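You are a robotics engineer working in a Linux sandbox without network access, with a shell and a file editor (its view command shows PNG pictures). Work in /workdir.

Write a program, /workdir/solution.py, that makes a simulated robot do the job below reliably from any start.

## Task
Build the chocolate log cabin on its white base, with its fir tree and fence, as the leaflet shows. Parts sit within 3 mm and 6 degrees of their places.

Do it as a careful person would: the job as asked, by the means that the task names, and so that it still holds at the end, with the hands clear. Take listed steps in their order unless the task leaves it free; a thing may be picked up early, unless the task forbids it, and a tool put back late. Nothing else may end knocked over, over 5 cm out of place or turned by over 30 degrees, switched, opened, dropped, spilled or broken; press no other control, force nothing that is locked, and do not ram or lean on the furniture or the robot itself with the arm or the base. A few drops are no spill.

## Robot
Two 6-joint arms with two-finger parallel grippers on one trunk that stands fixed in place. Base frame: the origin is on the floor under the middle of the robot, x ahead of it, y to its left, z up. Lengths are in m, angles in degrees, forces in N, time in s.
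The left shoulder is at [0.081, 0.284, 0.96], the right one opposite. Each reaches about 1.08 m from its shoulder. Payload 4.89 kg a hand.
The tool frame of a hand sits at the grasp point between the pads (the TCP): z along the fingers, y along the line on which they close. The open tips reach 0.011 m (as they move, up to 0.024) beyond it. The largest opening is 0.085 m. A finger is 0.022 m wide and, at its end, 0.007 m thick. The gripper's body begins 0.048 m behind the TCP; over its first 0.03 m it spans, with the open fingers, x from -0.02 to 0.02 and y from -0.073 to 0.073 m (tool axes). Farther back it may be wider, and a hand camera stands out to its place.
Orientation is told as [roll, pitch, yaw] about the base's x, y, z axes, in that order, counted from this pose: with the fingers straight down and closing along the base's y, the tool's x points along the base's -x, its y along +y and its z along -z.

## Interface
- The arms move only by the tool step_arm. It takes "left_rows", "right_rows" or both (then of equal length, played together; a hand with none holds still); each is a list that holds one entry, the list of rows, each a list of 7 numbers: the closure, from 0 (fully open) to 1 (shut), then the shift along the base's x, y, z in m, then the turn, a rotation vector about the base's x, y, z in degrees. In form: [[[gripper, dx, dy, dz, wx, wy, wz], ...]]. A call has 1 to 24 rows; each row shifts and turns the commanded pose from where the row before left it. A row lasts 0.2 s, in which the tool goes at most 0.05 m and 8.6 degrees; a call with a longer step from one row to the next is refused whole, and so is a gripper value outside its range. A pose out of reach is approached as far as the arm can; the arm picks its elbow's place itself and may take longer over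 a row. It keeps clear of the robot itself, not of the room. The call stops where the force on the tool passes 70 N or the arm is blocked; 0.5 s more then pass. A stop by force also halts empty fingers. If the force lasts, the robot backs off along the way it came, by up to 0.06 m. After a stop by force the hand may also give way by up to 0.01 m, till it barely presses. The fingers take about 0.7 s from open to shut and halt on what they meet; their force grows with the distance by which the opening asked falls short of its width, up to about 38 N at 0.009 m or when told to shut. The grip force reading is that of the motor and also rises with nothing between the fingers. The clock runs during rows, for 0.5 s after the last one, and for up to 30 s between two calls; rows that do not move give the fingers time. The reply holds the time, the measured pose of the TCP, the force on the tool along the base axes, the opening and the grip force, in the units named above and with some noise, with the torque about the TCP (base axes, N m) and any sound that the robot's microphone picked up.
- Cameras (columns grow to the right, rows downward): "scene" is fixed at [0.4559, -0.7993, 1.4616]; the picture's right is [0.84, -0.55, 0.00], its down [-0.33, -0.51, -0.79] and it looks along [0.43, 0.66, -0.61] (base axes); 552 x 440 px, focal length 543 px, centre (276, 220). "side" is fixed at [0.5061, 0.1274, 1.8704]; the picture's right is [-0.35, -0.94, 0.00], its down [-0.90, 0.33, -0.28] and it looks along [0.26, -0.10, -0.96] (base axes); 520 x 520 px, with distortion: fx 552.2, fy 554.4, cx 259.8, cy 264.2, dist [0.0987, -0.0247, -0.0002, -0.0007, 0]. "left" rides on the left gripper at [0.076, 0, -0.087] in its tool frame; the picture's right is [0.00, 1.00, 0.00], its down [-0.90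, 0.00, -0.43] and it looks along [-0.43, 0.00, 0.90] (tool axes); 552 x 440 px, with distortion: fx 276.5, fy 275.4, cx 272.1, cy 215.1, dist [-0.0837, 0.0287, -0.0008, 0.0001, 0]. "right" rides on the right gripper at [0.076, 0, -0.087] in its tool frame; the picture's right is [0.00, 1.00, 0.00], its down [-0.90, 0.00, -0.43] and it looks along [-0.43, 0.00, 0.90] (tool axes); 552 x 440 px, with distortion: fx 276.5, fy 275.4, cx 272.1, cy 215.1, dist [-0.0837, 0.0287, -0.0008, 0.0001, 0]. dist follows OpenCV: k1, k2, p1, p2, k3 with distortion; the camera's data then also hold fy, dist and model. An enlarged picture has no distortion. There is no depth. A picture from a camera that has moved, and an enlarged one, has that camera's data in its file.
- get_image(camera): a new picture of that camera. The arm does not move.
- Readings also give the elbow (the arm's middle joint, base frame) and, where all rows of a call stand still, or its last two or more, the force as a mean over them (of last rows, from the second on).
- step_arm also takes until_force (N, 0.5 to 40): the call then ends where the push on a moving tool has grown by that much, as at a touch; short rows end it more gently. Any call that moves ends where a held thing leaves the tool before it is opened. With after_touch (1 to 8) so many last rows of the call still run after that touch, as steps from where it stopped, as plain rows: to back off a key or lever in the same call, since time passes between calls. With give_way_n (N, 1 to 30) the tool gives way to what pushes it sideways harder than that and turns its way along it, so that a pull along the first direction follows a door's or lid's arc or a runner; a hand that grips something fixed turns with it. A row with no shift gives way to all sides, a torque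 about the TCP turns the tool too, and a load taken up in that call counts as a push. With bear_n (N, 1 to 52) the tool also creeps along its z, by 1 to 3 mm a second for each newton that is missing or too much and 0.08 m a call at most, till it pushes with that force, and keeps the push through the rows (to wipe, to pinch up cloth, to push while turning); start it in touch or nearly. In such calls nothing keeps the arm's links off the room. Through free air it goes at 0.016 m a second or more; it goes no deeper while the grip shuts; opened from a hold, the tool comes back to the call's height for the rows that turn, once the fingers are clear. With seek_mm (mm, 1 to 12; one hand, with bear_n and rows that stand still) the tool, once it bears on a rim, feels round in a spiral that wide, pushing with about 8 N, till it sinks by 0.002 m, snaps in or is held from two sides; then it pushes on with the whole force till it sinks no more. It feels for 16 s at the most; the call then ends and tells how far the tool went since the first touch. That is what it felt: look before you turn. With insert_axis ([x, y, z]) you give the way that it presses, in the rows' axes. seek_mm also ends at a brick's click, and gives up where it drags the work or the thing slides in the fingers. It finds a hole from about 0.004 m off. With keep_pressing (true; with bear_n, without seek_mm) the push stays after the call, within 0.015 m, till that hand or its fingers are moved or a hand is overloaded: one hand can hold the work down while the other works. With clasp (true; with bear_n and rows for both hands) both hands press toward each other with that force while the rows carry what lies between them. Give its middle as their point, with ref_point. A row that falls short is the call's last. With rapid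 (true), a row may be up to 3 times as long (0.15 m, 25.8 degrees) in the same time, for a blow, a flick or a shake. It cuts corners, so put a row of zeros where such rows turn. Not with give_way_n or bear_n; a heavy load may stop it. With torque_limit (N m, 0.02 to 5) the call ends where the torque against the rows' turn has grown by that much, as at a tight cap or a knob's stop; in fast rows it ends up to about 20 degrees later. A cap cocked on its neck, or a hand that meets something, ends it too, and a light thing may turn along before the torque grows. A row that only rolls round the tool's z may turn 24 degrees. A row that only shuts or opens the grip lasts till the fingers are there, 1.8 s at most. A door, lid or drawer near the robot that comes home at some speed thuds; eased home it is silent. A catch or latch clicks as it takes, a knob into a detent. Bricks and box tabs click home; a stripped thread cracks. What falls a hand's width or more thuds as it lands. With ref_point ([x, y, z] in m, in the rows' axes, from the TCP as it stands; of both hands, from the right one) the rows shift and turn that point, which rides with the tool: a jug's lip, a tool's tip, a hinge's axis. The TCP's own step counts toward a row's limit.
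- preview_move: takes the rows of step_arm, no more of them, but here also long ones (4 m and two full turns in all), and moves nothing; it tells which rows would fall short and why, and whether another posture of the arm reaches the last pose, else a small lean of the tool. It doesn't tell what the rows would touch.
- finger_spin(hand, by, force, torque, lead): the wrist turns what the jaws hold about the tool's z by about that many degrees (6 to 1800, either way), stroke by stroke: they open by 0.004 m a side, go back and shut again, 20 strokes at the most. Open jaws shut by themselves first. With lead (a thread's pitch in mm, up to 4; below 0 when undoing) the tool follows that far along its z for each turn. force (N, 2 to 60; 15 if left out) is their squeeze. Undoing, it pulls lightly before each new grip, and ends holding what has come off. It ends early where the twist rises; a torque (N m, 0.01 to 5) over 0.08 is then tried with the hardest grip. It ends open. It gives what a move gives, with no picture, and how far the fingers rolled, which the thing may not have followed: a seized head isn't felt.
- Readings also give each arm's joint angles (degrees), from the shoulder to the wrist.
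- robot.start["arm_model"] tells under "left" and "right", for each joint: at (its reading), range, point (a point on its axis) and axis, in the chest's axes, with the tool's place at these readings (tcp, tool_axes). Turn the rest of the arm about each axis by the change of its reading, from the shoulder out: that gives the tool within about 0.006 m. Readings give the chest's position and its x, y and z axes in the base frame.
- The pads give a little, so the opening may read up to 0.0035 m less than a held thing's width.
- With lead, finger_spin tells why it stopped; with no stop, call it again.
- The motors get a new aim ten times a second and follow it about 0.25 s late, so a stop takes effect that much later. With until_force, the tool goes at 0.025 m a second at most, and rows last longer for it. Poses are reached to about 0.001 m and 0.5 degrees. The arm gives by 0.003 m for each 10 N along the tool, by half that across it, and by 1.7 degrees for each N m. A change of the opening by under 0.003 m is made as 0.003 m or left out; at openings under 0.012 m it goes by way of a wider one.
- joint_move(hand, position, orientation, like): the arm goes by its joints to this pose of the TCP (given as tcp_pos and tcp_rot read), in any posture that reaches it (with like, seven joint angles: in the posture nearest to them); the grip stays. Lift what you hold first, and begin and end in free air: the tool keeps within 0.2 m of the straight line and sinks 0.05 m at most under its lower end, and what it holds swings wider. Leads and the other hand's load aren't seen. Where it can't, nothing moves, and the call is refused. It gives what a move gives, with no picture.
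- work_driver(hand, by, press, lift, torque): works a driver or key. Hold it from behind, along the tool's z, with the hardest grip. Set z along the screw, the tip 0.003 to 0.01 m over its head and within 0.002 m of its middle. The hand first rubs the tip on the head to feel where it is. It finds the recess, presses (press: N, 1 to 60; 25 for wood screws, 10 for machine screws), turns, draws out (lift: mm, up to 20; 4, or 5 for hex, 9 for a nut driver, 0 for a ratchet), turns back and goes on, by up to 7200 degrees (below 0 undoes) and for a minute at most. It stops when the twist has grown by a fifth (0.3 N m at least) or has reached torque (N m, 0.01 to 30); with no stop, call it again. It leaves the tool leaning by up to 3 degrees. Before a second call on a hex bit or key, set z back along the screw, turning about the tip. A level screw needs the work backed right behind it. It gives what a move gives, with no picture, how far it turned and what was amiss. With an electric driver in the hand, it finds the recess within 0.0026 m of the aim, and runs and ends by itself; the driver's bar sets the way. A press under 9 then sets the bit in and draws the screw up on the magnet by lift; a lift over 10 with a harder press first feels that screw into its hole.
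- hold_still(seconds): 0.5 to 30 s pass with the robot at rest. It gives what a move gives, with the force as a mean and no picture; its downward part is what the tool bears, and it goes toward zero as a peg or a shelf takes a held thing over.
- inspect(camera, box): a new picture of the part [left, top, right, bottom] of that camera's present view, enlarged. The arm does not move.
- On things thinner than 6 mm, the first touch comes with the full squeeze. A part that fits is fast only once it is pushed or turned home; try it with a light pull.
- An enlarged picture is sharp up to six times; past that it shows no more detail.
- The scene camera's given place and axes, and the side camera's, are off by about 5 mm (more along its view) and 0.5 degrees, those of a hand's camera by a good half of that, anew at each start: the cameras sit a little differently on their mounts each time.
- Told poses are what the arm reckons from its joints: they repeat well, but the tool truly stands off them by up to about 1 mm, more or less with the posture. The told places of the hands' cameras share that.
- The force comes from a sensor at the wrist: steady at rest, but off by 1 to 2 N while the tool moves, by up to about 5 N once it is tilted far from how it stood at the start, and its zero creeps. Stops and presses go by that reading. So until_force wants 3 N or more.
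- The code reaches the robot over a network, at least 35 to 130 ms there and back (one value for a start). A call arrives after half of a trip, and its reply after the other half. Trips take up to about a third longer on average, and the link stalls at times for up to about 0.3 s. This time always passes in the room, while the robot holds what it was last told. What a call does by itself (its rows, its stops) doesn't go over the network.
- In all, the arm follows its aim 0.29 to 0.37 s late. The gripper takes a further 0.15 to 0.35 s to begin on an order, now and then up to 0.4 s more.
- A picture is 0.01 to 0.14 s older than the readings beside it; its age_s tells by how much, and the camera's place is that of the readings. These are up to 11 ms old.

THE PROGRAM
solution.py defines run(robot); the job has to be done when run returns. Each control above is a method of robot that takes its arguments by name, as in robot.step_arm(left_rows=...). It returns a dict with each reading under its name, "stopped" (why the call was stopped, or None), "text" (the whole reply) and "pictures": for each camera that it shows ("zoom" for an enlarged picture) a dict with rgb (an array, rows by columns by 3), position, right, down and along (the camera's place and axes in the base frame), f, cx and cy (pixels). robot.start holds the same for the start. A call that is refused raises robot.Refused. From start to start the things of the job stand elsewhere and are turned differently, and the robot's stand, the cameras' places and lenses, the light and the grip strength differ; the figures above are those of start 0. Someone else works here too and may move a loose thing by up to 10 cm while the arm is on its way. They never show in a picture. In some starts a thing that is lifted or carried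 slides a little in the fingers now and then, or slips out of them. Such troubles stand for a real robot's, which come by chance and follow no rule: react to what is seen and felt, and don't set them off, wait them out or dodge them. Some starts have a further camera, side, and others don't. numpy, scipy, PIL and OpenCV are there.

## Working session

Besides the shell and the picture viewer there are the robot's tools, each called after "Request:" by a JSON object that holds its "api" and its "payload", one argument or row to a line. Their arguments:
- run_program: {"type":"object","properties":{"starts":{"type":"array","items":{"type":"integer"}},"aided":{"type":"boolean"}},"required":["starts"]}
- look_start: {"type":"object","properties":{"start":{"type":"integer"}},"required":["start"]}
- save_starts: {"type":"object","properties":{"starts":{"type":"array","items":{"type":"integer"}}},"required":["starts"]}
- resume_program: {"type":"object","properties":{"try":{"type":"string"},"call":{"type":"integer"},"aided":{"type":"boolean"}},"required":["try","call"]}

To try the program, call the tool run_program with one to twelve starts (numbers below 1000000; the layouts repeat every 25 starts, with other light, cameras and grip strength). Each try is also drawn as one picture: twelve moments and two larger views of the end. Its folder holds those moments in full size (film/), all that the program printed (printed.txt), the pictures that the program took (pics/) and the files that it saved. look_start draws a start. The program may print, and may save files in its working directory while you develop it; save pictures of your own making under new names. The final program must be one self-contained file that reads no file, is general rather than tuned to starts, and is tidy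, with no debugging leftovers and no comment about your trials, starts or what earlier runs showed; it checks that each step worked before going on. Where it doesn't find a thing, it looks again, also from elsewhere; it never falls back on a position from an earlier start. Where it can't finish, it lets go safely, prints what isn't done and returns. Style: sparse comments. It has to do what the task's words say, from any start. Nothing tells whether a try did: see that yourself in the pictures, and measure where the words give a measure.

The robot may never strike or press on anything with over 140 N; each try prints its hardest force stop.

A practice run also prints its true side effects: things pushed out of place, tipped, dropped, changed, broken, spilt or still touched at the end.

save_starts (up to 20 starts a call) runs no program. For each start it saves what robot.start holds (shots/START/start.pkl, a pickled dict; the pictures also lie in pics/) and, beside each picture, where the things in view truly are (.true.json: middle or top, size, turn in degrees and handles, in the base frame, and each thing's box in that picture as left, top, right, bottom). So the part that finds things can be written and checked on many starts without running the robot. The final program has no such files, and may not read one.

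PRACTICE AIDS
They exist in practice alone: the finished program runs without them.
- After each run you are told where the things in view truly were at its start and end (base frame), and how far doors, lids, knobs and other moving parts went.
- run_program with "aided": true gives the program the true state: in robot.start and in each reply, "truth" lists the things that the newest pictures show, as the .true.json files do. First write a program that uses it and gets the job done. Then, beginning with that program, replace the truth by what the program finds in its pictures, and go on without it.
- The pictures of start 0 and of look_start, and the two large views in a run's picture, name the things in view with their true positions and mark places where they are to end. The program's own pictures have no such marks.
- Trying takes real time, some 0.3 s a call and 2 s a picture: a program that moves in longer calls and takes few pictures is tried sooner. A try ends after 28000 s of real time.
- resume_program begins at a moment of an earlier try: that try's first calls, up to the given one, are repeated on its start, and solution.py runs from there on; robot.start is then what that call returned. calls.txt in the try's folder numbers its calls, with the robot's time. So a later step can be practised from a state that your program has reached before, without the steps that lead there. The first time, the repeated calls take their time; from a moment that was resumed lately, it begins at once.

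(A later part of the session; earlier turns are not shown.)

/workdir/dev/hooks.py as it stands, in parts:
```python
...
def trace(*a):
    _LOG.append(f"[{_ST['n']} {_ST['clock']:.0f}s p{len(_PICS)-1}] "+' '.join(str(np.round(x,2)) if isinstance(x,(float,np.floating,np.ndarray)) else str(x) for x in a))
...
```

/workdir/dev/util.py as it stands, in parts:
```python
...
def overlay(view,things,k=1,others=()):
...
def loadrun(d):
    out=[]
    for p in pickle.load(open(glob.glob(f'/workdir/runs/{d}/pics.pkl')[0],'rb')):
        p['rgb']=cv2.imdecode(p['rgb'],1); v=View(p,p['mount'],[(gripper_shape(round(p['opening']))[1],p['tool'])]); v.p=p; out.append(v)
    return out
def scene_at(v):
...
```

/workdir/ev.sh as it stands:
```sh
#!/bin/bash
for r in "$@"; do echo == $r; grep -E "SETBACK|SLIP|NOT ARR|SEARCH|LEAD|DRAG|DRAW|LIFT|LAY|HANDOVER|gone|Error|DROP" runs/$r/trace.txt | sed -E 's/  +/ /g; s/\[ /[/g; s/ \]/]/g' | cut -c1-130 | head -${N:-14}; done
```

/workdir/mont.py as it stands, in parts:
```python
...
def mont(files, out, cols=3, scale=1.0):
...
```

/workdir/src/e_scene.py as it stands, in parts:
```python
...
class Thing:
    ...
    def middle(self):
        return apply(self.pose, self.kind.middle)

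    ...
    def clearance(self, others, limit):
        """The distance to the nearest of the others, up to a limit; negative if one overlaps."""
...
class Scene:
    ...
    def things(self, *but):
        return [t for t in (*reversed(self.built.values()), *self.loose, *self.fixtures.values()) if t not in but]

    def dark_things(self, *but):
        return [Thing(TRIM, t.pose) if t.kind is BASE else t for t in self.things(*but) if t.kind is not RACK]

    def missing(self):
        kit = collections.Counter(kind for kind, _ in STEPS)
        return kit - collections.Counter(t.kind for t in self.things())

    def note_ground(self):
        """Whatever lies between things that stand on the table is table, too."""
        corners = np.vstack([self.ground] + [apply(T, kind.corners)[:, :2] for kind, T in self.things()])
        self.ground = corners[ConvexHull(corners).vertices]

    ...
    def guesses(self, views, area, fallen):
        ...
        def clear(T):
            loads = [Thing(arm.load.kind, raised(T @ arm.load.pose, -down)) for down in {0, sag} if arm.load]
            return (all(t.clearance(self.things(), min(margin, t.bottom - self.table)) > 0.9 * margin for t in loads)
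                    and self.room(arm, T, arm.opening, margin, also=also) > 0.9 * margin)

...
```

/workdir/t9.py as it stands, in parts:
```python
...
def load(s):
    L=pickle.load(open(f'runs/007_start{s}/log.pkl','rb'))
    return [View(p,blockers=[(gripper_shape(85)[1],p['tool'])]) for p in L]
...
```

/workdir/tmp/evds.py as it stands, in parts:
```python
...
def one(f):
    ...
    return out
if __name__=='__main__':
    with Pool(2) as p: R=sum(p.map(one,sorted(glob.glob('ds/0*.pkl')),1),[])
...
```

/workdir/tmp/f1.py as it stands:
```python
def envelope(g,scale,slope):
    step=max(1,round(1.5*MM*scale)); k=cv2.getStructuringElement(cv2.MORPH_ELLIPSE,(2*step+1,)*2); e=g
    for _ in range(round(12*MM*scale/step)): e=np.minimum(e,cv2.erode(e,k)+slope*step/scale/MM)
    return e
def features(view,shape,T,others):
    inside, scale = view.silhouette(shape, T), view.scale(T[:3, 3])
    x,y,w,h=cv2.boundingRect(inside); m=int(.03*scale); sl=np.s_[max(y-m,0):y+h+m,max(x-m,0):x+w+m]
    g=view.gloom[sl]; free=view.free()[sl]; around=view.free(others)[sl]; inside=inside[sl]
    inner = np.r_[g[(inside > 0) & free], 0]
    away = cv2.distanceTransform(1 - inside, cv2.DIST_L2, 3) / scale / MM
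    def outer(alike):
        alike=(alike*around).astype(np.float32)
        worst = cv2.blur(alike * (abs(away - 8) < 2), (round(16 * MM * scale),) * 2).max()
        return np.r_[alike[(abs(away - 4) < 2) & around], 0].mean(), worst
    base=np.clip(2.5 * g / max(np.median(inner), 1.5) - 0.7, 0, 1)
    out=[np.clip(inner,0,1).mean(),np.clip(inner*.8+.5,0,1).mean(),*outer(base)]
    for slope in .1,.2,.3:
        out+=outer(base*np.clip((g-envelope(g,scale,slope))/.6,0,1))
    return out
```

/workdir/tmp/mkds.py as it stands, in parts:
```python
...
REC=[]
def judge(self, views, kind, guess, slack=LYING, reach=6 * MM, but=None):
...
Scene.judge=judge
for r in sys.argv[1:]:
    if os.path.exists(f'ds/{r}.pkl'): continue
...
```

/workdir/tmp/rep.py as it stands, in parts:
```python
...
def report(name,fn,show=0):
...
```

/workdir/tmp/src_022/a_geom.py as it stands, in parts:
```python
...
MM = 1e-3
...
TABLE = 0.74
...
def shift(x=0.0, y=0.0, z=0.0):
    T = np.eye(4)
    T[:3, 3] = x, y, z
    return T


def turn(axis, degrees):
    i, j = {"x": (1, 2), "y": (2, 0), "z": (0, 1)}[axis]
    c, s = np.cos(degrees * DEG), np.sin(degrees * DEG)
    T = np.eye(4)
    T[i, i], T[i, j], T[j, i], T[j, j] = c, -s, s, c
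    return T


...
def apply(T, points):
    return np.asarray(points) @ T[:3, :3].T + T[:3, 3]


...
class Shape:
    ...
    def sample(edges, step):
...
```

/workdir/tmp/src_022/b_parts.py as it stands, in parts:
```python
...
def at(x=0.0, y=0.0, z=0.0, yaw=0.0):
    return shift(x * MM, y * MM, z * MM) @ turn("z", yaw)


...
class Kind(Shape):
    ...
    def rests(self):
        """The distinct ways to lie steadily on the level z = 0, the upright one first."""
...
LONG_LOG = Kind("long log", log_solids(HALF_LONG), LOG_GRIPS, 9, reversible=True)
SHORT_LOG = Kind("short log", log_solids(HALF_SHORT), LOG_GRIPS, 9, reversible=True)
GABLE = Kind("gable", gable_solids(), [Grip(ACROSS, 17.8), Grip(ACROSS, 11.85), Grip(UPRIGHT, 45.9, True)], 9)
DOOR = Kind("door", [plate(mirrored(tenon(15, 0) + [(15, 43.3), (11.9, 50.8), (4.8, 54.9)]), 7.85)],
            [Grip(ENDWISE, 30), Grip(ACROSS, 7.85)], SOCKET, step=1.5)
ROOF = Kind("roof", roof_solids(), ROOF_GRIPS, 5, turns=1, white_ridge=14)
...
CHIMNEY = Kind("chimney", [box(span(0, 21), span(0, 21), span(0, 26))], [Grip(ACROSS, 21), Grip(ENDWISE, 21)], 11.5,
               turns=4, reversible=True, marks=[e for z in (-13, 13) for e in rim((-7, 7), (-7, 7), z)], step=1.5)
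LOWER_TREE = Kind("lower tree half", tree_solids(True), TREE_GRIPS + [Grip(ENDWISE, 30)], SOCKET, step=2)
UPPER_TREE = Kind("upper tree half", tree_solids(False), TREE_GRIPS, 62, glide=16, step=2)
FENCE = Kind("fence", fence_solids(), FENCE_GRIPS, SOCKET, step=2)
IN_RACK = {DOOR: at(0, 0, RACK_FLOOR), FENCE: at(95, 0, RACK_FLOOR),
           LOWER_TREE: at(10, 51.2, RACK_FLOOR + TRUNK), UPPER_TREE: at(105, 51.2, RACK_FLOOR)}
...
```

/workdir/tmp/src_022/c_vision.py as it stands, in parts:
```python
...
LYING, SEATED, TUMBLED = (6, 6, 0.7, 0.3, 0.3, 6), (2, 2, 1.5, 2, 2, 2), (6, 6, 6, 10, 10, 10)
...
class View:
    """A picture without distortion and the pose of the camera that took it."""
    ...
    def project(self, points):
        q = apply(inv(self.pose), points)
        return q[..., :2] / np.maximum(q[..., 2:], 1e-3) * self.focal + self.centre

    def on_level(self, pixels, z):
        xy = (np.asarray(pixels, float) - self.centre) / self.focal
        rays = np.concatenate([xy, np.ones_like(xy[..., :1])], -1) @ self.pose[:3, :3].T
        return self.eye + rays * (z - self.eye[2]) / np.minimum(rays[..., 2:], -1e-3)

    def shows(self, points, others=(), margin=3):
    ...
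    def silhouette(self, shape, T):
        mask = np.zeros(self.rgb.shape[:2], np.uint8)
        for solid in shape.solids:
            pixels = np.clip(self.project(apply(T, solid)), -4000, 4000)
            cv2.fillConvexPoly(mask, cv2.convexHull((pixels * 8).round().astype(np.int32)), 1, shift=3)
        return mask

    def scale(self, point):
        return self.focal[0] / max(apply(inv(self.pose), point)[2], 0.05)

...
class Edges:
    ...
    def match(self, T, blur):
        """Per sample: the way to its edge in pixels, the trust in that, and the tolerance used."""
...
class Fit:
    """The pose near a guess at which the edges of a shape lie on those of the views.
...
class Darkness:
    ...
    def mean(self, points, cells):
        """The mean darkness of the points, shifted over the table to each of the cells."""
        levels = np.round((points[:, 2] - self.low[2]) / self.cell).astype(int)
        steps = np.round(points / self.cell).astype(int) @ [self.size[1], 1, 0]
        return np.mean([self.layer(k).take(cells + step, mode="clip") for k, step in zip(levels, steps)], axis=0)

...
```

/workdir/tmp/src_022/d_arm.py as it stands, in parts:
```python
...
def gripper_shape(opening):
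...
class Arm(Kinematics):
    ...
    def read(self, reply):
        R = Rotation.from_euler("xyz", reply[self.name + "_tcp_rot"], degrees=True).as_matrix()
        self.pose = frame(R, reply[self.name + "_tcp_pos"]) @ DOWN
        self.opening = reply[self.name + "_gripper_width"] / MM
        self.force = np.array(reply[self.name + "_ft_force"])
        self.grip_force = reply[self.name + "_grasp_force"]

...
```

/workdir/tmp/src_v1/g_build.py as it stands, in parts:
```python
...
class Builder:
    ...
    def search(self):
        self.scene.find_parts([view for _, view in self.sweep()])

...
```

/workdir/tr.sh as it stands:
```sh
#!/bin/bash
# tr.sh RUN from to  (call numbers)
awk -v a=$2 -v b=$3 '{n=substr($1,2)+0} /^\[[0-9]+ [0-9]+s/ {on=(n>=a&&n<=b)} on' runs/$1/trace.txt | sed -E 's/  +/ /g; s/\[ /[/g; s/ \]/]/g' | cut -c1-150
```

Request:
{"api": "run_program", "payload": {
  "starts": [524,90,74,99],
  "aided": true
}}

```text
start 524: the program ran to its end; ended at 784 s after 484 calls; force stops 0; side effects: none; picture: runs/024_start524/film.png
truly, at the start (base frame, m): showpiece base middle [0.753, 0.004, 0.76], turned -84.0 degrees; long chocolate log middle [0.641, 0.233, 0.749], turned -96.0 degrees; long chocolate log middle [0.693, 0.257, 0.749], turned -101.0 degrees; short chocolate log middle [0.921, 0.439, 0.749], turned 171.0 degrees; short chocolate log middle [0.728, 0.396, 0.749], turned -102.0 degrees; long chocolate log middle [0.762, 0.252, 0.749], turned -79.0 degrees; long chocolate log middle [0.981, 0.123, 0.749], turned 106.0 degrees; short chocolate log middle [0.775, 0.397, 0.749], turned -89.0 degrees; short chocolate log middle [0.832, 0.342, 0.749], turned -115.0 degrees; long chocolate log middle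 [0.803, 0.546, 0.749], turned 10.0 degrees; long chocolate log middle [0.904, 0.002, 0.749], turned 96.0 degrees; chocolate gable middle [0.893, 0.305, 0.763], turned -96.0 degrees; chocolate gable middle [1.043, 0.4, 0.763], turned -164.0 degrees; chocolate roof middle [0.722, -0.28, 0.772], turned 82.0 degrees; chocolate chimney middle [0.987, -0.169, 0.753], turned 6.0 degrees; chocolate door piece middle [0.835, -0.263, 0.773], turned -88.0 degrees
truly, at the end (base frame, m): showpiece base middle [0.753, 0.004, 0.76], turned -84.0 degrees; long chocolate log middle [0.798, 0.041, 0.797], turned -84.0 degrees; long chocolate log middle [0.734, 0.035, 0.797], turned 96.0 degrees; short chocolate log middle [0.77, -0.007, 0.806], turned -174.0 degrees; short chocolate log middle [0.77, -0.007, 0.788], turned -174.0 degrees; long chocolate log middle [0.798, 0.041, 0.779], turned 96.0 degrees; long chocolate log middle [0.797, 0.041, 0.815], turned 96.0 degrees; short chocolate log middle [0.761, 0.082, 0.788], turned -174.0 degrees; short chocolate log middle [0.761, 0.083, 0.806], turned -174.0 degrees; long chocolate log middle [0.734, 0.035, 0.779], turned -84.0 degrees; long chocolate log middle [0.734, 0.035, 0.815], turned 96.0 degrees; chocolate gable middle [0.76, 0.083, 0.838], turned -174.0 degrees; chocolate gable middle [0.77, -0.007, 0.838], turned -174.0 degrees; chocolate roof middle [0.765, 0.038, 0.857], turned -84.0 degrees; chocolate chimney middle [0.769, 0.002, 0.891], turned 96.0 degrees; chocolate door piece middle [0.719, 0.033, 0.786], turned -82.0 degrees

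start 90: the program ran to its end; ended at 838 s after 520 calls; force stops 0; side effects: none; picture: runs/024_start90/film.png
truly, at the start (base frame, m): showpiece base middle [0.83, -0.121, 0.76], turned 23.0 degrees; long chocolate log middle [0.644, 0.132, 0.749], turned -100.0 degrees; long chocolate log middle [0.816, 0.358, 0.749], turned -113.0 degrees; short chocolate log middle [0.988, 0.108, 0.749], turned 67.0 degrees; short chocolate log middle [0.754, 0.372, 0.749], turned -86.0 degrees; long chocolate log middle [0.736, 0.137, 0.749], turned 48.0 degrees; long chocolate log middle [0.833, 0.168, 0.749], turned -90.0 degrees; short chocolate log middle [1.012, 0.247, 0.749], turned 95.0 degrees; short chocolate log middle [1.026, 0.396, 0.749], turned -10.0 degrees; long chocolate log middle [0.877, 0.109, 0.749], turned -98.0 degrees; long chocolate log middle [0.928, 0.103, 0.749], turned -95.0 degrees; chocolate gable middle [0.733, 0.247, 0.763], turned -15.0 degrees; chocolate gable middle [0.908, 0.283, 0.763], turned -89.0 degrees; chocolate roof middle [0.737, -0.427, 0.772], turned 94.0 degrees; chocolate chimney middle [0.785, -0.595, 0.753], turned -116.0 degrees; chocolate door piece middle [0.854, -0.354, 0.773], turned -73.0 degrees
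truly, at the end (base frame, m): showpiece base middle [0.83, -0.121, 0.76], turned 23.0 degrees; long chocolate log middle [0.807, -0.15, 0.779], turned -157.0 degrees; long chocolate log middle [0.807, -0.15, 0.797], turned -157.0 degrees; short chocolate log middle [0.835, -0.102, 0.806], turned -66.0 degrees; short chocolate log middle [0.753, -0.138, 0.788], turned -67.0 degrees; long chocolate log middle [0.781, -0.091, 0.779], turned 23.0 degrees; long chocolate log middle [0.807, -0.148, 0.815], turned 23.0 degrees; short chocolate log middle [0.753, -0.138, 0.806], turned 114.0 degrees; short chocolate log middle [0.836, -0.102, 0.788], turned -67.0 degrees; long chocolate log middle [0.781, -0.09, 0.797], turned 23.0 degrees; long chocolate log middle [0.78, -0.09, 0.815], turned 23.0 degrees; chocolate gable middle [0.752, -0.137, 0.838], turned -66.0 degrees; chocolate gable middle [0.835, -0.101, 0.838], turned -67.0 degrees; chocolate roof middle [0.794, -0.119, 0.857], turned 23.0 degrees; chocolate chimney middle [0.827, -0.105, 0.891], turned -157.0 degrees; chocolate door piece middle [0.812, -0.163, 0.786], turned 24.0 degrees

start 74: the program ran to its end; ended at 1125 s after 629 calls; force stops 0; side effects: none; picture: runs/024_start74/film.png
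truly, at the start (base frame, m): showpiece base middle [0.753, 0.004, 0.76], turned -84.0 degrees; long chocolate log middle [0.641, 0.233, 0.749], turned -96.0 degrees; long chocolate log middle [0.693, 0.257, 0.749], turned -101.0 degrees; short chocolate log middle [0.921, 0.439, 0.749], turned 171.0 degrees; short chocolate log middle [0.728, 0.396, 0.749], turned -102.0 degrees; long chocolate log middle [0.762, 0.252, 0.749], turned -79.0 degrees; long chocolate log middle [0.981, 0.123, 0.749], turned 106.0 degrees; short chocolate log middle [0.775, 0.397, 0.749], turned -89.0 degrees; short chocolate log middle [0.832, 0.342, 0.749], turned -115.0 degrees; long chocolate log middle [0.803, 0.546, 0.749], turned 10.0 degrees; long chocolate log middle [0.904, 0.002, 0.749], turned 96.0 degrees; chocolate gable middle [0.893, 0.305, 0.763], turned -96.0 degrees; chocolate gable middle [1.043, 0.4, 0.763], turned -164.0 degrees; chocolate roof middle [0.722, -0.28, 0.772], turned 82.0 degrees; chocolate chimney middle [0.987, -0.169, 0.753], turned 6.0 degrees; chocolate door piece middle [0.835, -0.263, 0.773], turned -88.0 degrees
truly, at the end (base frame, m): showpiece base middle [0.753, 0.004, 0.76], turned -84.0 degrees; long chocolate log middle [0.798, 0.041, 0.779], turned -84.0 degrees; long chocolate log middle [0.734, 0.034, 0.797], turned 96.0 degrees; short chocolate log middle [0.76, 0.082, 0.806], turned -174.0 degrees; short chocolate log middle [0.761, 0.082, 0.788], turned -174.0 degrees; long chocolate log middle [0.797, 0.041, 0.797], turned 96.0 degrees; long chocolate log middle [0.981, 0.123, 0.749], turned 106.0 degrees; short chocolate log middle [0.77, -0.008, 0.788], turned -174.0 degrees; short chocolate log middle [0.843, 0.271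, 0.749], turned -115.0 degrees; long chocolate log middle [0.734, 0.034, 0.779], turned -84.0 degrees; long chocolate log middle [0.904, 0.002, 0.749], turned 96.0 degrees; chocolate gable middle [0.893, 0.305, 0.763], turned -96.0 degrees; chocolate gable middle [1.043, 0.4, 0.763], turned -164.0 degrees; chocolate roof middle [0.722, -0.28, 0.772], turned 82.0 degrees; chocolate chimney middle [0.987, -0.169, 0.753], turned 6.0 degrees; chocolate door piece middle [0.835, -0.263, 0.773], turned -88.0 degrees
Not finished: no short log was found.
Not in place: 1 x short log, 2 x long log, 2 x gable, 1 x door, 1 x roof, 1 x chimney, 1 x lower tree half, 1 x upper tree half, 1 x fence

start 99: the program ran to its end; ended at 701 s after 473 calls; force stops 0; side effects: none; picture: runs/024_start99/film.png
truly, at the start (base frame, m): showpiece base middle [0.753, 0.004, 0.76], turned -84.0 degrees; long chocolate log middle [0.641, 0.233, 0.749], turned -96.0 degrees; long chocolate log middle [0.693, 0.257, 0.749], turned -101.0 degrees; short chocolate log middle [0.921, 0.439, 0.749], turned 171.0 degrees; short chocolate log middle [0.728, 0.396, 0.749], turned -102.0 degrees; long chocolate log middle [0.762, 0.252, 0.749], turned -79.0 degrees; long chocolate log middle [0.981, 0.123, 0.749], turned 106.0 degrees; short chocolate log middle [0.775, 0.397, 0.749], turned -89.0 degrees; short chocolate log middle [0.832, 0.342, 0.749], turned -115.0 degrees; long chocolate log middle [0.803, 0.546, 0.749], turned 10.0 degrees; long chocolate log middle [0.904, 0.002, 0.749], turned 96.0 degrees; chocolate gable middle [0.893, 0.305, 0.763], turned -96.0 degrees; chocolate gable middle [1.043, 0.4, 0.763], turned -164.0 degrees; chocolate roof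 middle [0.722, -0.28, 0.772], turned 82.0 degrees; chocolate chimney middle [0.987, -0.169, 0.753], turned 6.0 degrees; chocolate door piece middle [0.835, -0.263, 0.773], turned -88.0 degrees
truly, at the end (base frame, m): showpiece base middle [0.753, 0.004, 0.76], turned -84.0 degrees; long chocolate log middle [0.798, 0.041, 0.779], turned -84.0 degrees; long chocolate log middle [0.797, 0.041, 0.797], turned -84.0 degrees; short chocolate log middle [0.771, -0.007, 0.806], turned -174.0 degrees; short chocolate log middle [0.77, -0.007, 0.788], turned -173.0 degrees; long chocolate log middle [0.733, 0.034, 0.779], turned -84.0 degrees; long chocolate log middle [0.798, 0.041, 0.815], turned 96.0 degrees; short chocolate log middle [0.761, 0.082, 0.788], turned -173.0 degrees; short chocolate log middle [0.761, 0.082, 0.806], turned -174.0 degrees; long chocolate log middle [0.734, 0.034, 0.797], turned -84.0 degrees; long chocolate log middle [0.734, 0.034, 0.815], turned 96.0 degrees; chocolate gable middle [0.761, 0.082, 0.838], turned -174.0 degrees; chocolate gable middle [0.77, -0.007, 0.838], turned -174.0 degrees; chocolate roof middle [0.765, 0.037, 0.857], turned -84.0 degrees; chocolate chimney middle [0.77, 0.002, 0.891], turned 96.0 degrees; chocolate door piece middle [0.719, 0.032, 0.786], turned -83.0 degrees
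```

```bash
cd /workdir; N=60 ./ev.sh 024_start74; ./tr.sh 024_start74 215 330 | head -70; ./ev.sh 024_start524 024_start90 024_start99; tail -qn1 runs/024_*/trace.txt
```

```text
== 024_start74
[129 213s p47] SETBACK [831.94 342.13 748.48]
[141 233s p52] SEARCH ['short log']
[163 267s p62] LEAD [842.61 269.94]
[174 296s p67] LEAD [674.67 255.92]
[184 326s p72] LEAD [748.18 224.18]
[194 350s p77] LEAD [726.87 31.37]
[286 501s p106] SETBACK [752.61 4.25 760.48]
[298 521s p111] SEARCH ['short log']
[319 548s p121] LEAD [782.55 31.76]
[330 577s p126] LEAD [733.2 -215.17]
[341 602s p131] LEAD [811.15 -324.78]
[351 617s p136] LEAD [775. 96.25]
[362 641s p141] SETBACK [752.39 4.34 759.94]
[373 658s p146] SEARCH ['short log']
[394 683s p156] LEAD [1162.81 -536.49]
[404 706s p161] LEAD [859. 314.]
[415 733s p166] LEAD [889. -19.]
[426 765s p171] LEAD [709.88 -345.]
[436 780s p176] SETBACK [751.59 4.08 759.78]
[447 808s p181] SEARCH ['short log']
[468 834s p191] LEAD [803.5 -68.5]
[478 861s p196] LEAD [1064.29 206.64]
[489 883s p201] SETBACK [752.18 4.15 758.54]
[500 901s p206] SEARCH ['short log']
[521 927s p216] SETBACK [751.68 4.32 759.86]
[532 956s p221] SEARCH ['short log']
[553 983s p231] SETBACK [751.32 4.26 760.32]
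[564 1013s p236] SEARCH ['short log']
[585 1041s p246] LEAD [597.33 438.33]
[596 1069s p251] SETBACK [751.47 4.01 759.03]
[606 1085s p256] SEARCH ['short log']
[215 409s p85] load 0.5 0.56 0.21 17.6
[216 409s p86] fixture 0.7 712 [0.17 0.55 0.04 -0.03 -0.02 -0.11]
[217 411s p86] above [-0.1 -0.11 10.77 0.1 0.17 0.1] [-0.5 0.5 1.2]
[218 412s p86] touch [0.1 -0.13 -0.43 0.1 0.17 0.1] [-0.6 0.3 3.4]
[222 416s p88] fixture 0.64 1045 [-0.18 -0.04 0.32 -0.03 0.05 0.09]
[222 416s p88] sits 3 [0.39 0.4 0.93 0.25] 1 275 [-1.05 -0.3 0.5 0.08 1.18 -0.25]
[222 416s p88] MOVE long log left 9.99 0 0.0 [692.69 256.2 748.46] to [734.03 34.44 797.6] [0. 0. 1.] 0.0 17.8
[225 420s p89] refit 0.47 [0.78 -0.27 0.28 -0.08 0.15 0.02]
[226 424s p89] down [-0.15 0.02 -0.48 0.16 -0.15 0.1] [-1. 0.5 1.5]
[227 424s p90] refit 0.41 [-0.19 -0.22 0.42 0.01 -0.08 0.01]
[229 426s p90] shut -0.2 24.7 [-1. 0.4 1.7] [-0.36 0. -0.07 0. -0.07 0.]
[233 436s p91] load -0.5 0.51 0.21 17.6
[234 436s p92] fixture 0.73 499 [0.13 -0.36 0.13 -0. 0.02 -0.01]
[238 441s p92] above [-0.13 0.21 10.17 0.2 -0.43 0.22] [-0.1 0.4 0.7]
[239 442s p92] touch [0.3 0.22 -0.17 0.2 0.17 -0.28] [-0.5 -0.1 3.1]
[243 445s p94] fixture 0.67 1057 [-0.15 -0.21 -0.09 -0.01 0.02 -0.01]
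[243 445s p94] sits 4 [0.35 0.38 0.99 0.12] 1 327 [-0.33 0.41 0.97 1.38 1.19 -0.5]
[243 445s p94] MOVE long log left 10.28 0 0.0 [761.8 252.29 748.31] to [797.14 40.96 797.64] [0. 0. 1.] 0.0 17.8
[246 449s p95] refit 0.54 [-0.11 -0.01 0.51 -0.09 -0.13 -0.06]
[247 452s p95] down [-0.21 -0.05 -0.74 -0.08 0.24 0.37] [0. -0.1 1.]
[248 452s p96] refit 0.49 [0.05 -0.04 0.23 -0.02 -0.09 0.05]
[251 456s p96] shut -0.2 38.4 [0.3 -0.3 0.6] [-0.35 -0. 0.38 -0. 0.15 -0.]
[255 465s p97] load 0.0 0.5 0.2 17.6
[256 465s p98] fixture 0.72 417 [-0.15 0.22 0.07 -0.02 -0.01 0.]
[260 469s p98] above [0.33 0.03 11.92 0.3 -0.15 0.43] [-1.3 -0.2 0.1]
[261 471s p98] touch [0.68 0.14 -0.27 0.3 -0.25 -0.16] [-0.1 0.2 1.2]
[265 474s p100] fixture 0.67 907 [0.12 0.28 0.04 -0.02 -0.09 0.03]
[265 474s p100] sits 5 [0.31 0.32 0.98 0.14] 1 329 [0.1 -0.3 -0.09 1.3 -0.9 -0.36]
[265 474s p100] MOVE short log left 10.13 0 0.0 [922.41 438.6 747.43] to [761.16 82.54 806.75] [0. 0. 1.] 0.0 17.8
[268 480s p101] refit 0.6 [0.8 0.05 0.87 0.19 0.05 -0.19]
[269 483s p101] down [0.51 0.1 -1.06 -0.38 -0.14 -0.33] [0.2 -0.3 1.1]
[270 483s p102] refit 0.4 [-0.1 -0.06 0.41 0.02 -0.19 0.03]
[273 486s p102] shut -0.2 25.2 [0.1 -0.3 1.7] [-0.34 0. -0.04 0. 0.07 0.]
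[276 491s p103] load 0.0 0.56 0.22 17.6
[277 491s p104] fixture 0.7 574 [-0.35 -0.29 -0.09 -0.05 0.01 -0.04]
[281 495s p104] above [-0.14 -0.13 11.01 0.4 0.27 -0.16] [0.4 -0.4 0.9]
[282 497s p104] touch [0.72 0.94 -0.1 -0.1 0.17 -0.16] [0.7 -0.7 2.6]
[286 501s p106] fixture 0.69 846 [0.34 -0.27 0.23 -0.02 -0.02 0.03]
[286 501s p106] sits 6 [0.32 0.34 0.92 0.24] 1 273 [-0.54 -0.48 -1.11 -0.34 0.45 -0.06]
[286 501s p106] SETBACK [752.61 4.25 760.48]
[298 521s p111] fixture 0.58 4517 [0.06 0.11 -0.81 0.08 -0.03 0.03]
[298 521s p111] fixture 0.48 750 [1. 0.06 0.19 0.28 -0.23 -0.19]
[298 521s p111] sits 7 [0.17 0.2 0.72 0.41] 5 1561 [-1.25 0.86 0.76 -5.54 0.19 0.09]
[298 521s p111] SEARCH ['short log']
[319 548s p121] fixture 0.56 2818 [-0.61 -0.8 -0.22 0.19 0.29 0.27]
[319 548s p121] fixture 0.52 1714 [-0.35 0.26 -0.74 0.43 -0.65 0.26]
[319 548s p121] LEAD [782.55 31.76]
[330 577s p126] fixture 0.53 2963 [0.6 1.02 0.3 0.14 -0.03 -0.32]
[330 577s p126] sits 7 [0.12 0.1 0.68 0.22] 5 1527 [0.54 0.81 -0.82 0.87 -0.18 2.14]
[330 577s p126] LEAD [733.2 -215.17]
== 024_start524
[125 225s p47] SETBACK [728.73 396.23 747.73]
== 024_start90
== 024_start99
[484 784s p153] END real 984 cpu 92 peak MB 340
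[629 1125s p266] END real 1267 cpu 265 peak MB 498
[520 838s p152] END real 1045 cpu 93 peak MB 340
[473 701s p143] END real 879 cpu 67 peak MB 339
```

```bash
cd /workdir && ./tr.sh 024_start74 125 205 | grep -v fixture; cat sh.py; python sh.py 024_start74 48 50 52 63 64 65 66 67
```

```text
[127 210s p46] refit 0.56 [0.46 0.33 -0.52 -0.03 0.2 0.12]
[128 213s p46] down [-0.15 -0.21 0.05 -0.07 -0.03 0.14] [0.7 -0.8 1.3]
[129 213s p47] refit 0.03 [1.31 -0.19 -0. 0. 0.01 0.01]
[129 213s p47] SETBACK [831.94 342.13 748.48]
[141 233s p52] found short log 0.49 [774.75 396.42 748.42] 90.38 [0. -0. 1.]
[141 233s p52] SEARCH ['short log']
[163 267s p62] LEAD [842.61 269.94]
[174 296s p67] LEAD [674.67 255.92]
[184 326s p72] LEAD [748.18 224.18]
[194 350s p77] LEAD [726.87 31.37]
[204 378s p82] sits 3 [0.12 0.12 0.69 0.25] 5 1538 [-0.74 2.35 1.82 2.26 -0.27 0.18]
[204 378s p82] found short log 0.47 [661.43 63.77 760.57] 96.09 [0.01 0.13 -0.99]
[204 378s p82] dismissed short log
[204 378s p82] MOVE short log left 9.88 0 0.0 [774.75 396.42 748.42] to [769.98 -7.1 788.24] [0. 0. 1.] 0.0 17.8
from dev.util import *
# sh.py RUN i j k ... : pictures with the believed things drawn in
ims=[]
for a in sys.argv[1:]:
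    if '_' in a: V=loadrun(a); continue
    raw=a.endswith('r'); dk=a.endswith('d'); v=V[int(a.rstrip('rd'))]; S=scene_at(v); th=[t for t in S.things() if t.kind is not LEAFLET]
    if v.p['load']: th.append(Thing(KINDS[v.p['load'][0]],v.p['tool']@v.p['load'][1]))
    im=bgr(v) if not dk else cv2.cvtColor((v.darkness(True)*v.free()*255).astype(np.uint8),8)
    if not raw and not dk:
        for t in th:
            e=Edges(v,*t,1e-3,[o for o in th if o is not t])
            if e.count:
                for p,w in zip(e.pixels,e.match(t.pose,.25e-3)[1]): cv2.circle(im,tuple((p*8).round().astype(int)),8,(0,255,0) if w>.25 else (255,0,255),-1,cv2.LINE_AA,3)
    cv2.putText(im,a,(4,20),0,.7,(0,255,255),2); ims.append(cv2.resize(im,(552,440)))
mont(ims,'tmp/a.png',min(3,len(ims)),1)
```

View /workdir/tmp/a.png

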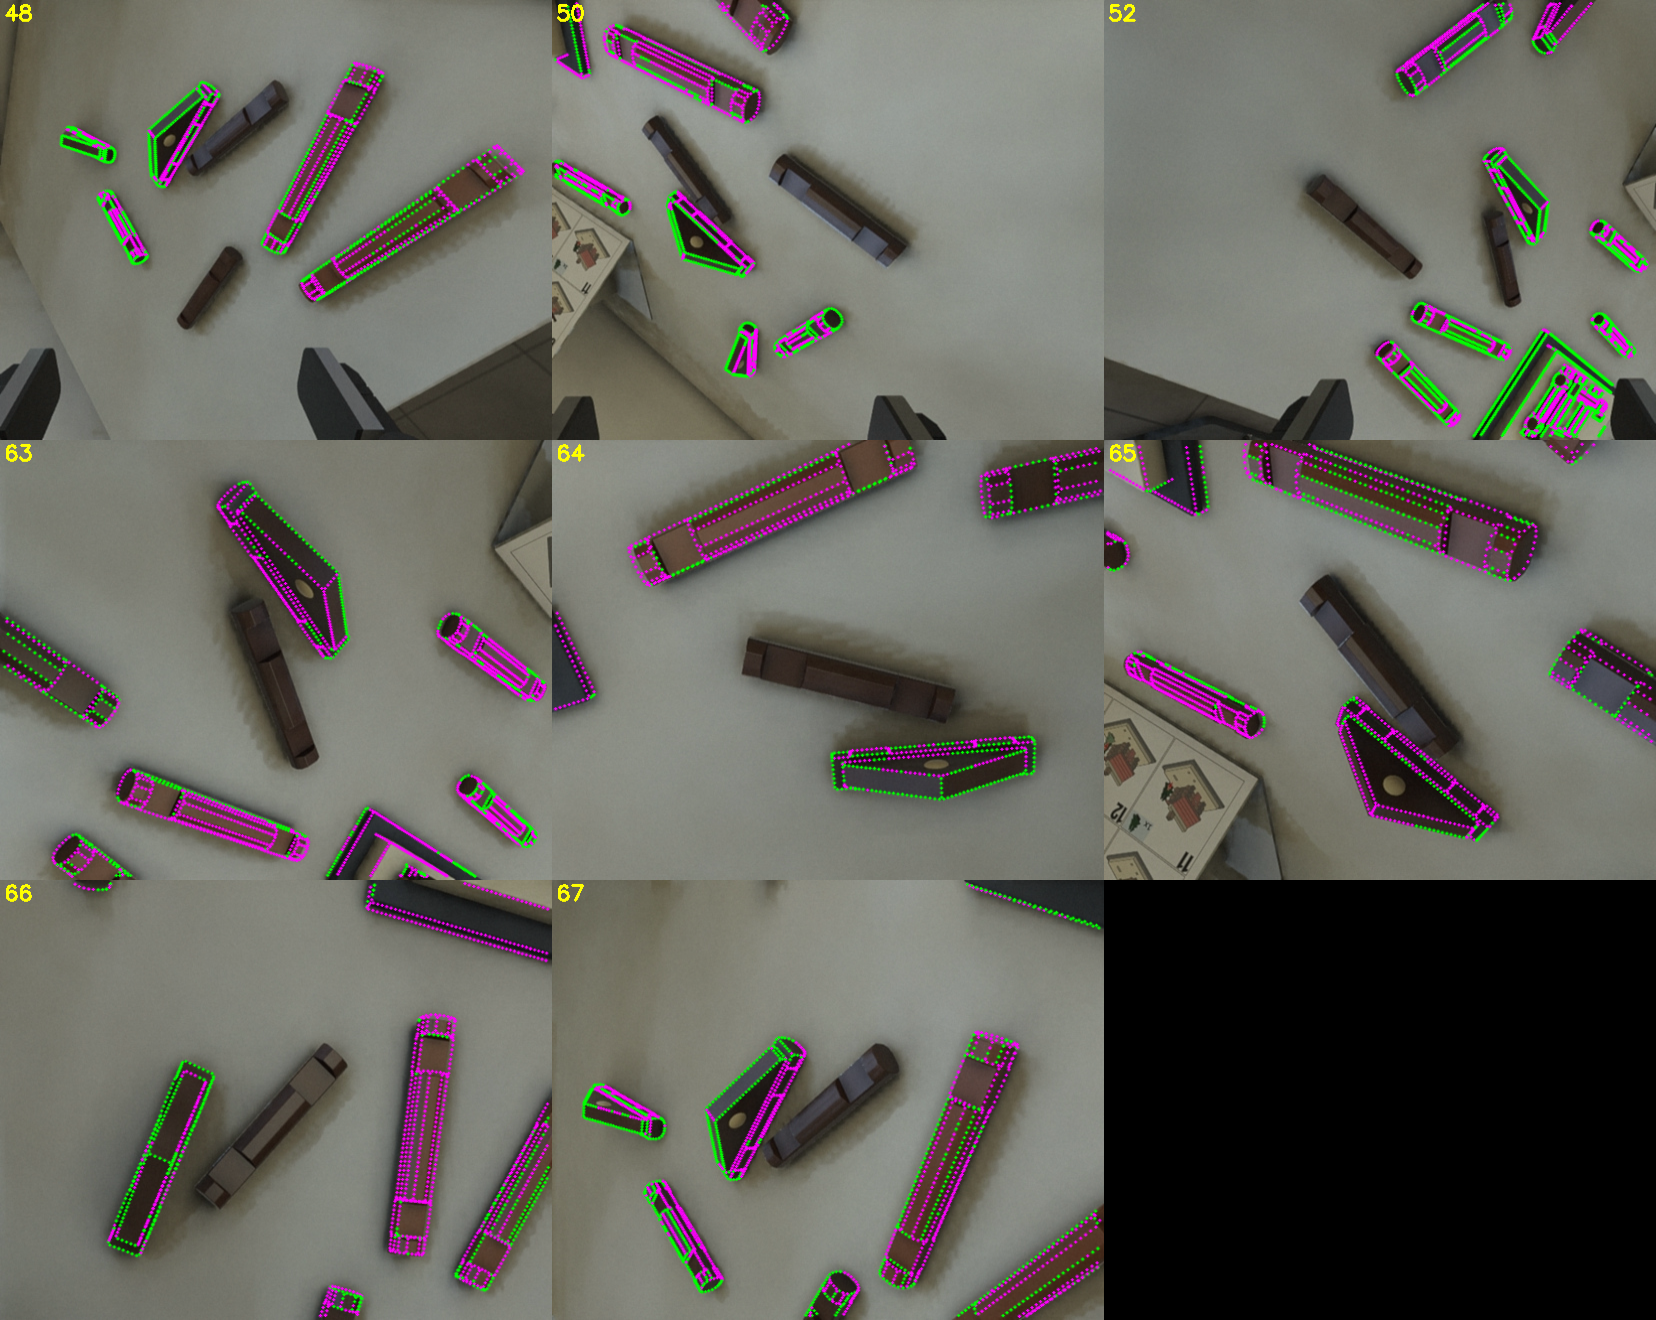

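```bash
cd /workdir && grep -E "found|dismissed" runs/024_start74/trace.txt | sed -E 's/  +/ /g' | cut -c1-70; cat > tmp/q.py <<'E'
import sys,os,time; sys.path.insert(0,'/workdir')
from dev.util import *
exec(open('tmp/f1.py').read())
V=loadrun('024_start74'); ims=[]
for i in (48,49,50,51,52,63,64,65,66,67):
    v=V[i]; S=scene_at(v); T=at(843,271,S.table/MM,-115)@SHORT_LOG.rests[0]
    f=Fit([v],SHORT_LOG,T,LYING,3*MM,S.things()); ft=np.array(features(v,SHORT_LOG,f.pose,S.dark_things()))
    print(i,round(f.score,2),ft,round((f.score+ft[0]-ft[2]-ft[3])/2,2),np.median(v.rgb),round(v.scale(T[:3,3])*MM,2))
    if i in(63,64,66): ims+=[cv2.resize(overlay(v,[(SHORT_LOG,f.pose)]),(500,400)),cv2.resize(cv2.applyColorMap(np.clip(v.gloom*100+50,0,255).astype(np.uint8),cv2.COLORMAP_JET),(500,400))]
mont(ims[::2]+ims[1::2],'tmp/a.png',3,1)
E
OMP_NUM_THREADS=1 python tmp/q.py; ls shots | wc -l
```

```text
[61 91s p27] found door 0.69 [ 833.18 -261.89 773.36] -86.26 [-0. -0. 
[61 91s p27] found lower tree half 0.68 [ 885.64 -269.87 783.88] -87.3
[61 91s p27] found fence 0.65 [ 837.8 -357.82 764.88] -87.62 [0. 0. 1.
[61 91s p27] found upper tree half 0.62 [ 890.81 -365.56 782.66] -84.2
[61 91s p27] found roof 0.75 [ 720.87 -279.43 772.63] 81.56 [-0. 0.01 
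[61 91s p27] found chimney 0.71 [ 985.43 -168.3 751.98] 6.35 [-0. 0. 1
[61 91s p27] found short log 0.61 [922.59 438.84 748.23] 171.15 [ 0. -
[61 91s p27] found long log 0.61 [761.08 250.88 749.76] 101.03 [-0. -0
[61 91s p27] found long log 0.58 [980.79 121.88 747.18] 105.99 [-0. 0.
[61 91s p27] found long log 0.58 [803.12 544.39 748.83] 9.93 [-0.01 -0
[61 91s p27] found short log 0.56 [728.02 396.34 749.1 ] 78.1 [-0. -0.
[61 91s p27] found long log 0.55 [640.48 234.7 749.34] 83.47 [-0. -0. 
[61 91s p27] found short log 0.55 [832.04 341.57 748.99] 64.73 [-0. -0
[61 91s p27] found long log 0.55 [691.75 252.88 749.13] 79.12 [-0. -0.
[61 91s p27] found gable 0.56 [1044.49 400.17 761.26] 16.39 [0. 0. 1.]
[61 91s p27] found long log 0.53 [902.93 1.76 747.86] 95.77 [0.01 0. 1
[61 91s p27] found gable 0.5 [893.45 304.97 761.77] 83.85 [ 0. -0. 1.]
[61 91s p27] found short log 0.47 [774.77 396.27 748.86] 90.36 [-0. -0
[61 91s p27] dismissed short log
[141 233s p52] found short log 0.49 [774.75 396.42 748.42] 90.38 [ 0. 
[204 378s p82] found short log 0.47 [661.43 63.77 760.57] 96.09 [ 0.01
[204 378s p82] dismissed short log
48 0.27 [0.89 0.98 0.43 0.22 0.37 0.15 0.03 0.02 0.   0.  ] 0.25 118.0 1.19
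49 0.53 [0.9  0.99 0.28 0.21 0.15 0.04 0.   0.   0.   0.  ] 0.47 126.0 1.09
50 0.37 [0.89 0.97 0.3  0.1  0.29 0.08 0.23 0.01 0.03 0.  ] 0.43 134.0 1.15
51 0.33 [0.99 1.   0.23 0.2  0.11 0.03 0.01 0.   0.   0.  ] 0.45 115.0 1.21
52 0.3 [0.93 0.96 0.32 0.17 0.21 0.02 0.03 0.   0.   0.  ] 0.36 119.0 0.99
63 0.25 [0.99 0.99 0.32 0.21 0.19 0.06 0.04 0.01 0.   0.  ] 0.35 120.0 1.71
64 0.34 [0.98 1.   0.3  0.26 0.16 0.04 0.02 0.01 0.   0.  ] 0.38 122.0 2.05
65 0.31 [0.94 0.98 0.44 0.13 0.42 0.08 0.27 0.03 0.03 0.  ] 0.34 118.0 2.02
66 0.46 [0.86 0.99 0.28 0.32 0.16 0.1  0.02 0.02 0.   0.  ] 0.36 116.0 1.88
67 0.34 [0.93 0.99 0.48 0.28 0.37 0.2  0.04 0.03 0.   0.  ] 0.26 121.0 1.74
25
```

View /workdir/tmp/a.png

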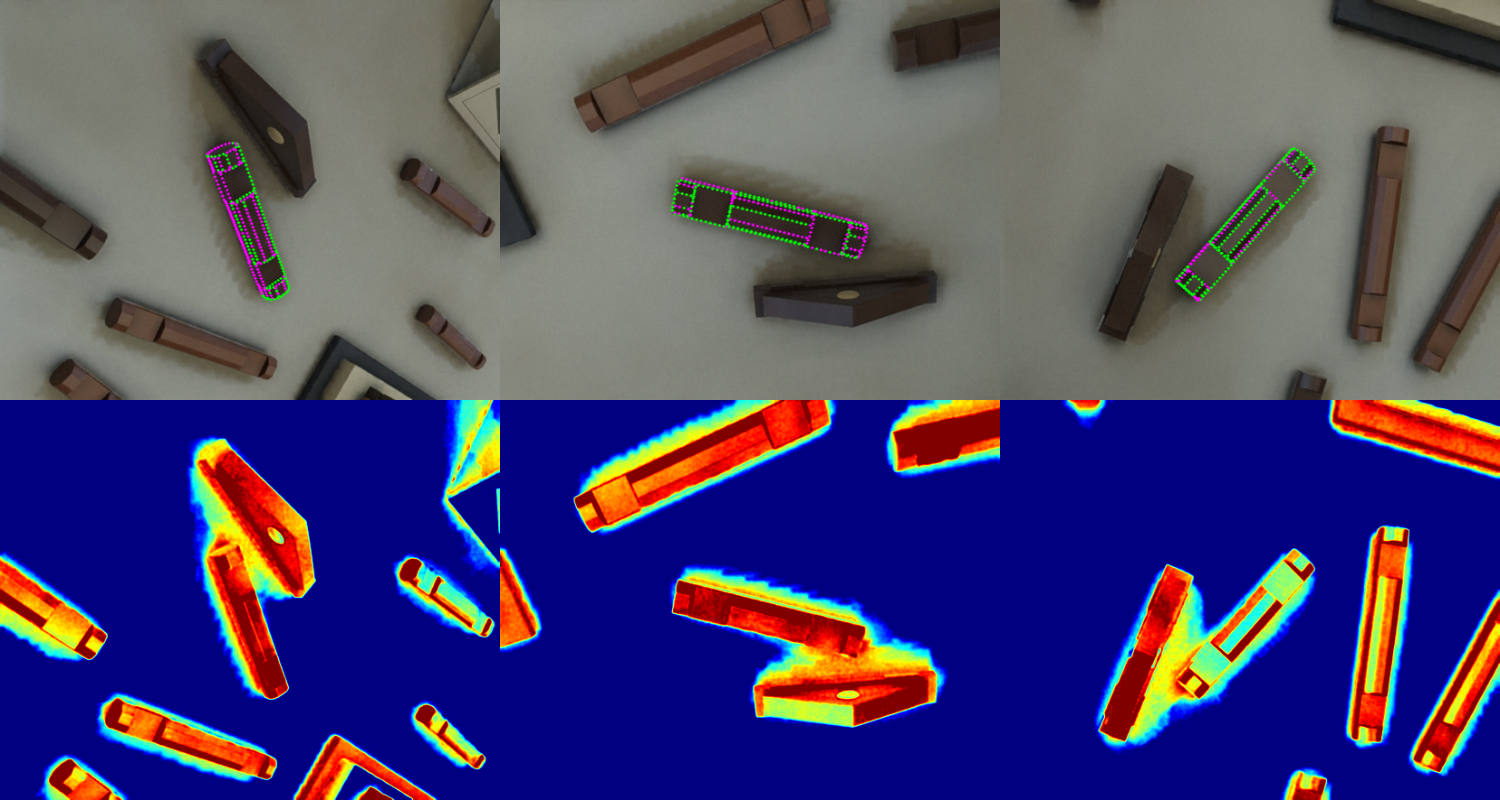

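```bash
cd /workdir && mkdir -p ds2 && python - <<'E'
s=open('tmp/mkds.py').read()
head=s[:s.index('for r in sys.argv[1:]:')]
open('tmp/mkds2.py','w').write(head+'''
import re,random
NAMES={'long chocolate log':'long log','short chocolate log':'short log','chocolate gable':'gable','chocolate roof':'roof','chocolate chimney':'chimney'}
for r in sys.argv[1:]:
    lines=open(f'runs/{r}/trace.txt').read().split('\\n')
    P=pickle.load(open(f'runs/{r}/pics.pkl','rb'))
    starts=sorted({int(re.match(r'\\[\\d+ \\d+s p(\\d+)',l).group(1))+1 for l in lines if re.search(r'\\] (SETBACK|LEAD)',l)})[:9]
    if 'Traceback' not in ''.join(lines) and int(r[:3])>=17: starts.append(len(P)-5)
    for s in starts:
        name=f'ds2/{r}_{s}.pkl'; G=P[s:s+5]
        if os.path.exists(name) or len(G)<5 or len({p['cam'] for p in G})>1 or any(p['load'] or p['opening']<80 for p in G) or not G[0].get('truth'): continue
        V=[]
        for i,p in enumerate(G):
            v=View(dict(p,rgb=cv2.imdecode(p['rgb'],1)),p['mount'],[(gripper_shape(round(p['opening']))[1],p['tool'])]); v.i=i; V.append(v)
        class X: p=P[min(s+5,len(P)-1)]
        S=scene_at(X); S.note_ground()
        truth={(t['name'],tuple(t['centre'])):t for p in G for t in p['truth'] if 'centre' in t}
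        unknown=[]
        for t in truth.values():
            if t['name'] in NAMES and not any(getattr(o.kind,'name','')==NAMES[t['name']] and np.linalg.norm(o.middle-t['centre'])<8*MM for o in S.things()):
                k=KINDS[NAMES[t['name']]]
                if t['tilt']==0 and abs(t['foot_top_z'][0]-.74)<.002 and k is not ROOF: S.loose.append(Thing(k,shift(*t['centre'][:2],S.table)@turn('z',t['yaw'])@k.rests[0]))
                else: unknown.append(np.array(t['centre']))
        S.loose=[o for o in S.loose if o.kind.name not in NAMES.values() or any(NAMES.get(t['name'])==o.kind.name and np.linalg.norm(o.middle-t['centre'])<8*MM for t in truth.values())]
        unsure=any(k in IN_RACK for k in S.missing())
        spot=np.median([v.on_level(v.size/2,TABLE+.04) for v in V],0)[:2]; area=(spot-.16,spot+.16); out=[]
        for part in list(S.loose):
            if abs(part.middle[:2]-spot).max()<.16 and sum(v.shows(apply(part.pose,part.kind.corners)).mean()>.85 for v in V)>1:
                REC.clear(); S.judge(V,*part,but=part); out+=[dict(x,lab='true') for x in REC]
        random.seed(name)
        for k in [] if unsure else [random.choice([SHORT_LOG,LONG_LOG])]+random.sample([GABLE,CHIMNEY,DOOR,FENCE,LOWER_TREE,UPPER_TREE],2):
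            S.missing=lambda:collections.Counter([k]); REC.clear()
            for g in S.guesses(V,area,{k}): S.judge(V,*g)
            for x in REC:
                th=Thing(k,x['pose'])
                if th.clearance(S.dark_things(),MM)>-2.5*MM and all(np.linalg.norm(th.middle-u)>.09 for u in unknown): out.append(dict(x,lab='pure'))
        pickle.dump(dict(pics=G,rec=out),open(name,'wb'))
        print(name,len(out),np.sort([x['merit'] for x in out if x['lab']=='true'])[:2],np.sort([x['merit'] for x in out if x['lab']=='pure'])[-2:],flush=True)
''')
E
(echo 024_start524 024_start74 024_start90 024_start99 | tr ' ' '\n' | OMP_NUM_THREADS=1 xargs -P2 -n2 python tmp/mkds.py; ls runs/*/pics.pkl | cut -d/ -f2 | grep -v -E '^00|^011' | tac | OMP_NUM_THREADS=1 xargs -P2 -n2 python tmp/mkds2.py) > tmp/mk2.log 2>&1; wc -l tmp/mk2.log
```

```text
189 tmp/mk2.log
```

```bash
cd /workdir && grep -v '^ds2' tmp/mk2.log | head; ls ds2 | wc -l; cat > tmp/evds2.py <<'E'
exec(open('tmp/evds.py').read().split("if __name__")[0])
def two(f):
    if f.startswith('ds/'): return [dict(r,src=f) for r in one(f)]
    D=pickle.load(open(f,'rb')); out=[]
    V=[View(dict(p,rgb=cv2.imdecode(p['rgb'],1)),p['mount'],[(gripper_shape(round(p['opening']))[1],p['tool'])]) for p in D['pics']]
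    for n,r in enumerate(D['rec']):
        k=KINDS[r['kind']]; th=Thing(k,r['pose'])
        if r['lab']!='true' and np.average([d[2] for d in r['det']],0,[d[3]+1 for d in r['det']])<.08: continue
        dark=[Thing(KINDS[a],T) for a,T in r['dark'] if np.linalg.norm(T[:3,3]-th.middle)<.45]
        out.append(dict(run=f[4:-4],src=f,n=n,kind=r['kind'],lab=r['lab'],which=n,final=True,merit=r['merit'],sharp=[d[2] for d in r['det']],ends=[d[4] for d in r['det']],w=[d[3]+1 for d in r['det']],feats=np.array([features(V[i],k,T,dark) for i,T,*_ in r['det']]),mid=th.middle))
    return out
if __name__=='__main__':
    with Pool(2) as p: R=sum(p.map(two,sorted(glob.glob('ds/0*.pkl')+glob.glob('ds2/0*.pkl')),1),[])
    pickle.dump(R,open('tmp/feats.pkl','wb')); print(collections.Counter((r['src'][:3],r['lab']) for r in R))
E
cat > tmp/crop.py <<'E'
import sys; sys.path.insert(0,'/workdir')
from dev.util import *
def crops(items,cols=8,n=1):
    ims=[]
    for r in items:
        D=pickle.load(open(r['src'],'rb')); x=D['rec'][r['n']]; k=KINDS[x['kind']]
        for i,T,*_ in x['det'][:n]:
            p=D['pics'][i]; v=View(dict(p,rgb=cv2.imdecode(p['rgb'],1)),p['mount']); c=v.project(apply(T,k.middle)); h=v.scale(T[:3,3])*(k.radius+.025)
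            M=np.array([[100/h,0,100-c[0]*100/h],[0,100/h,100-c[1]*100/h]]); im=cv2.warpAffine(bgr(v),M,(200,200),flags=cv2.INTER_CUBIC)
            cv2.drawContours(im,cv2.findContours(cv2.warpAffine(v.silhouette(k,T),M,(200,200)),cv2.RETR_LIST,cv2.CHAIN_APPROX_NONE)[0],-1,(0,255,0),1)
            cv2.putText(im,f"{r['run'].replace('start','')}#{r['n']} {r['m']:.2f}",(2,14),0,.45,(0,255,255),1); ims.append(im)
    mont(ims,'tmp/a.png',cols,1)
E
time OMP_NUM_THREADS=1 python tmp/evds2.py tmp/f1.py; cat > tmp/q.py <<'E'
exec(open('tmp/rep.py').read().split("if __name__")[0]); exec(open('tmp/crop.py').read())
report('now',lambda s,f,e:(s+f[0]-f[2]-f[3])/2)
pure={r['run']:r for r in sorted(R,key=lambda r:r['m']) if r['lab']=='pure'}
crops(sorted([r for r in R if r['lab']=='true' and r['final']],key=lambda r:r['m'])[:16]+sorted(pure.values(),key=lambda r:-r['m'])[:24])
E
python tmp/q.py
```

```text
024_start90 130 18
024_start99 124 18
024_start524 377 18
024_start74 515 17
185
Counter({('ds/', 'over'): 2832, ('ds/', 'true'): 1998, ('ds2', 'pure'): 1010, ('ds/', 'pure'): 623, ('ds2', 'true'): 221})
now
  true first [0.47 0.5  0.5  0.51 0.51 0.51 0.52 0.52 0.52 0.53 0.53 0.53] 0.67
  true final [0.33 0.36 0.37 0.41 0.41 0.43 0.43 0.47 0.47 0.47 0.47 0.47]
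  pure [0.65 0.56 0.56 0.51 0.49 0.49 0.48 0.48 0.47 0.47 0.47 0.46]
  over [0.71 0.7  0.69 0.69 0.69 0.69 0.69 0.68 0.68 0.68 0.68 0.67]
  lead [0.01 0.01 0.01 0.03 0.04 0.04 0.04 0.04 0.04 0.04 0.04 0.04]
real	0m41.940s
user	1m17.320s
sys	0m0.417s
```

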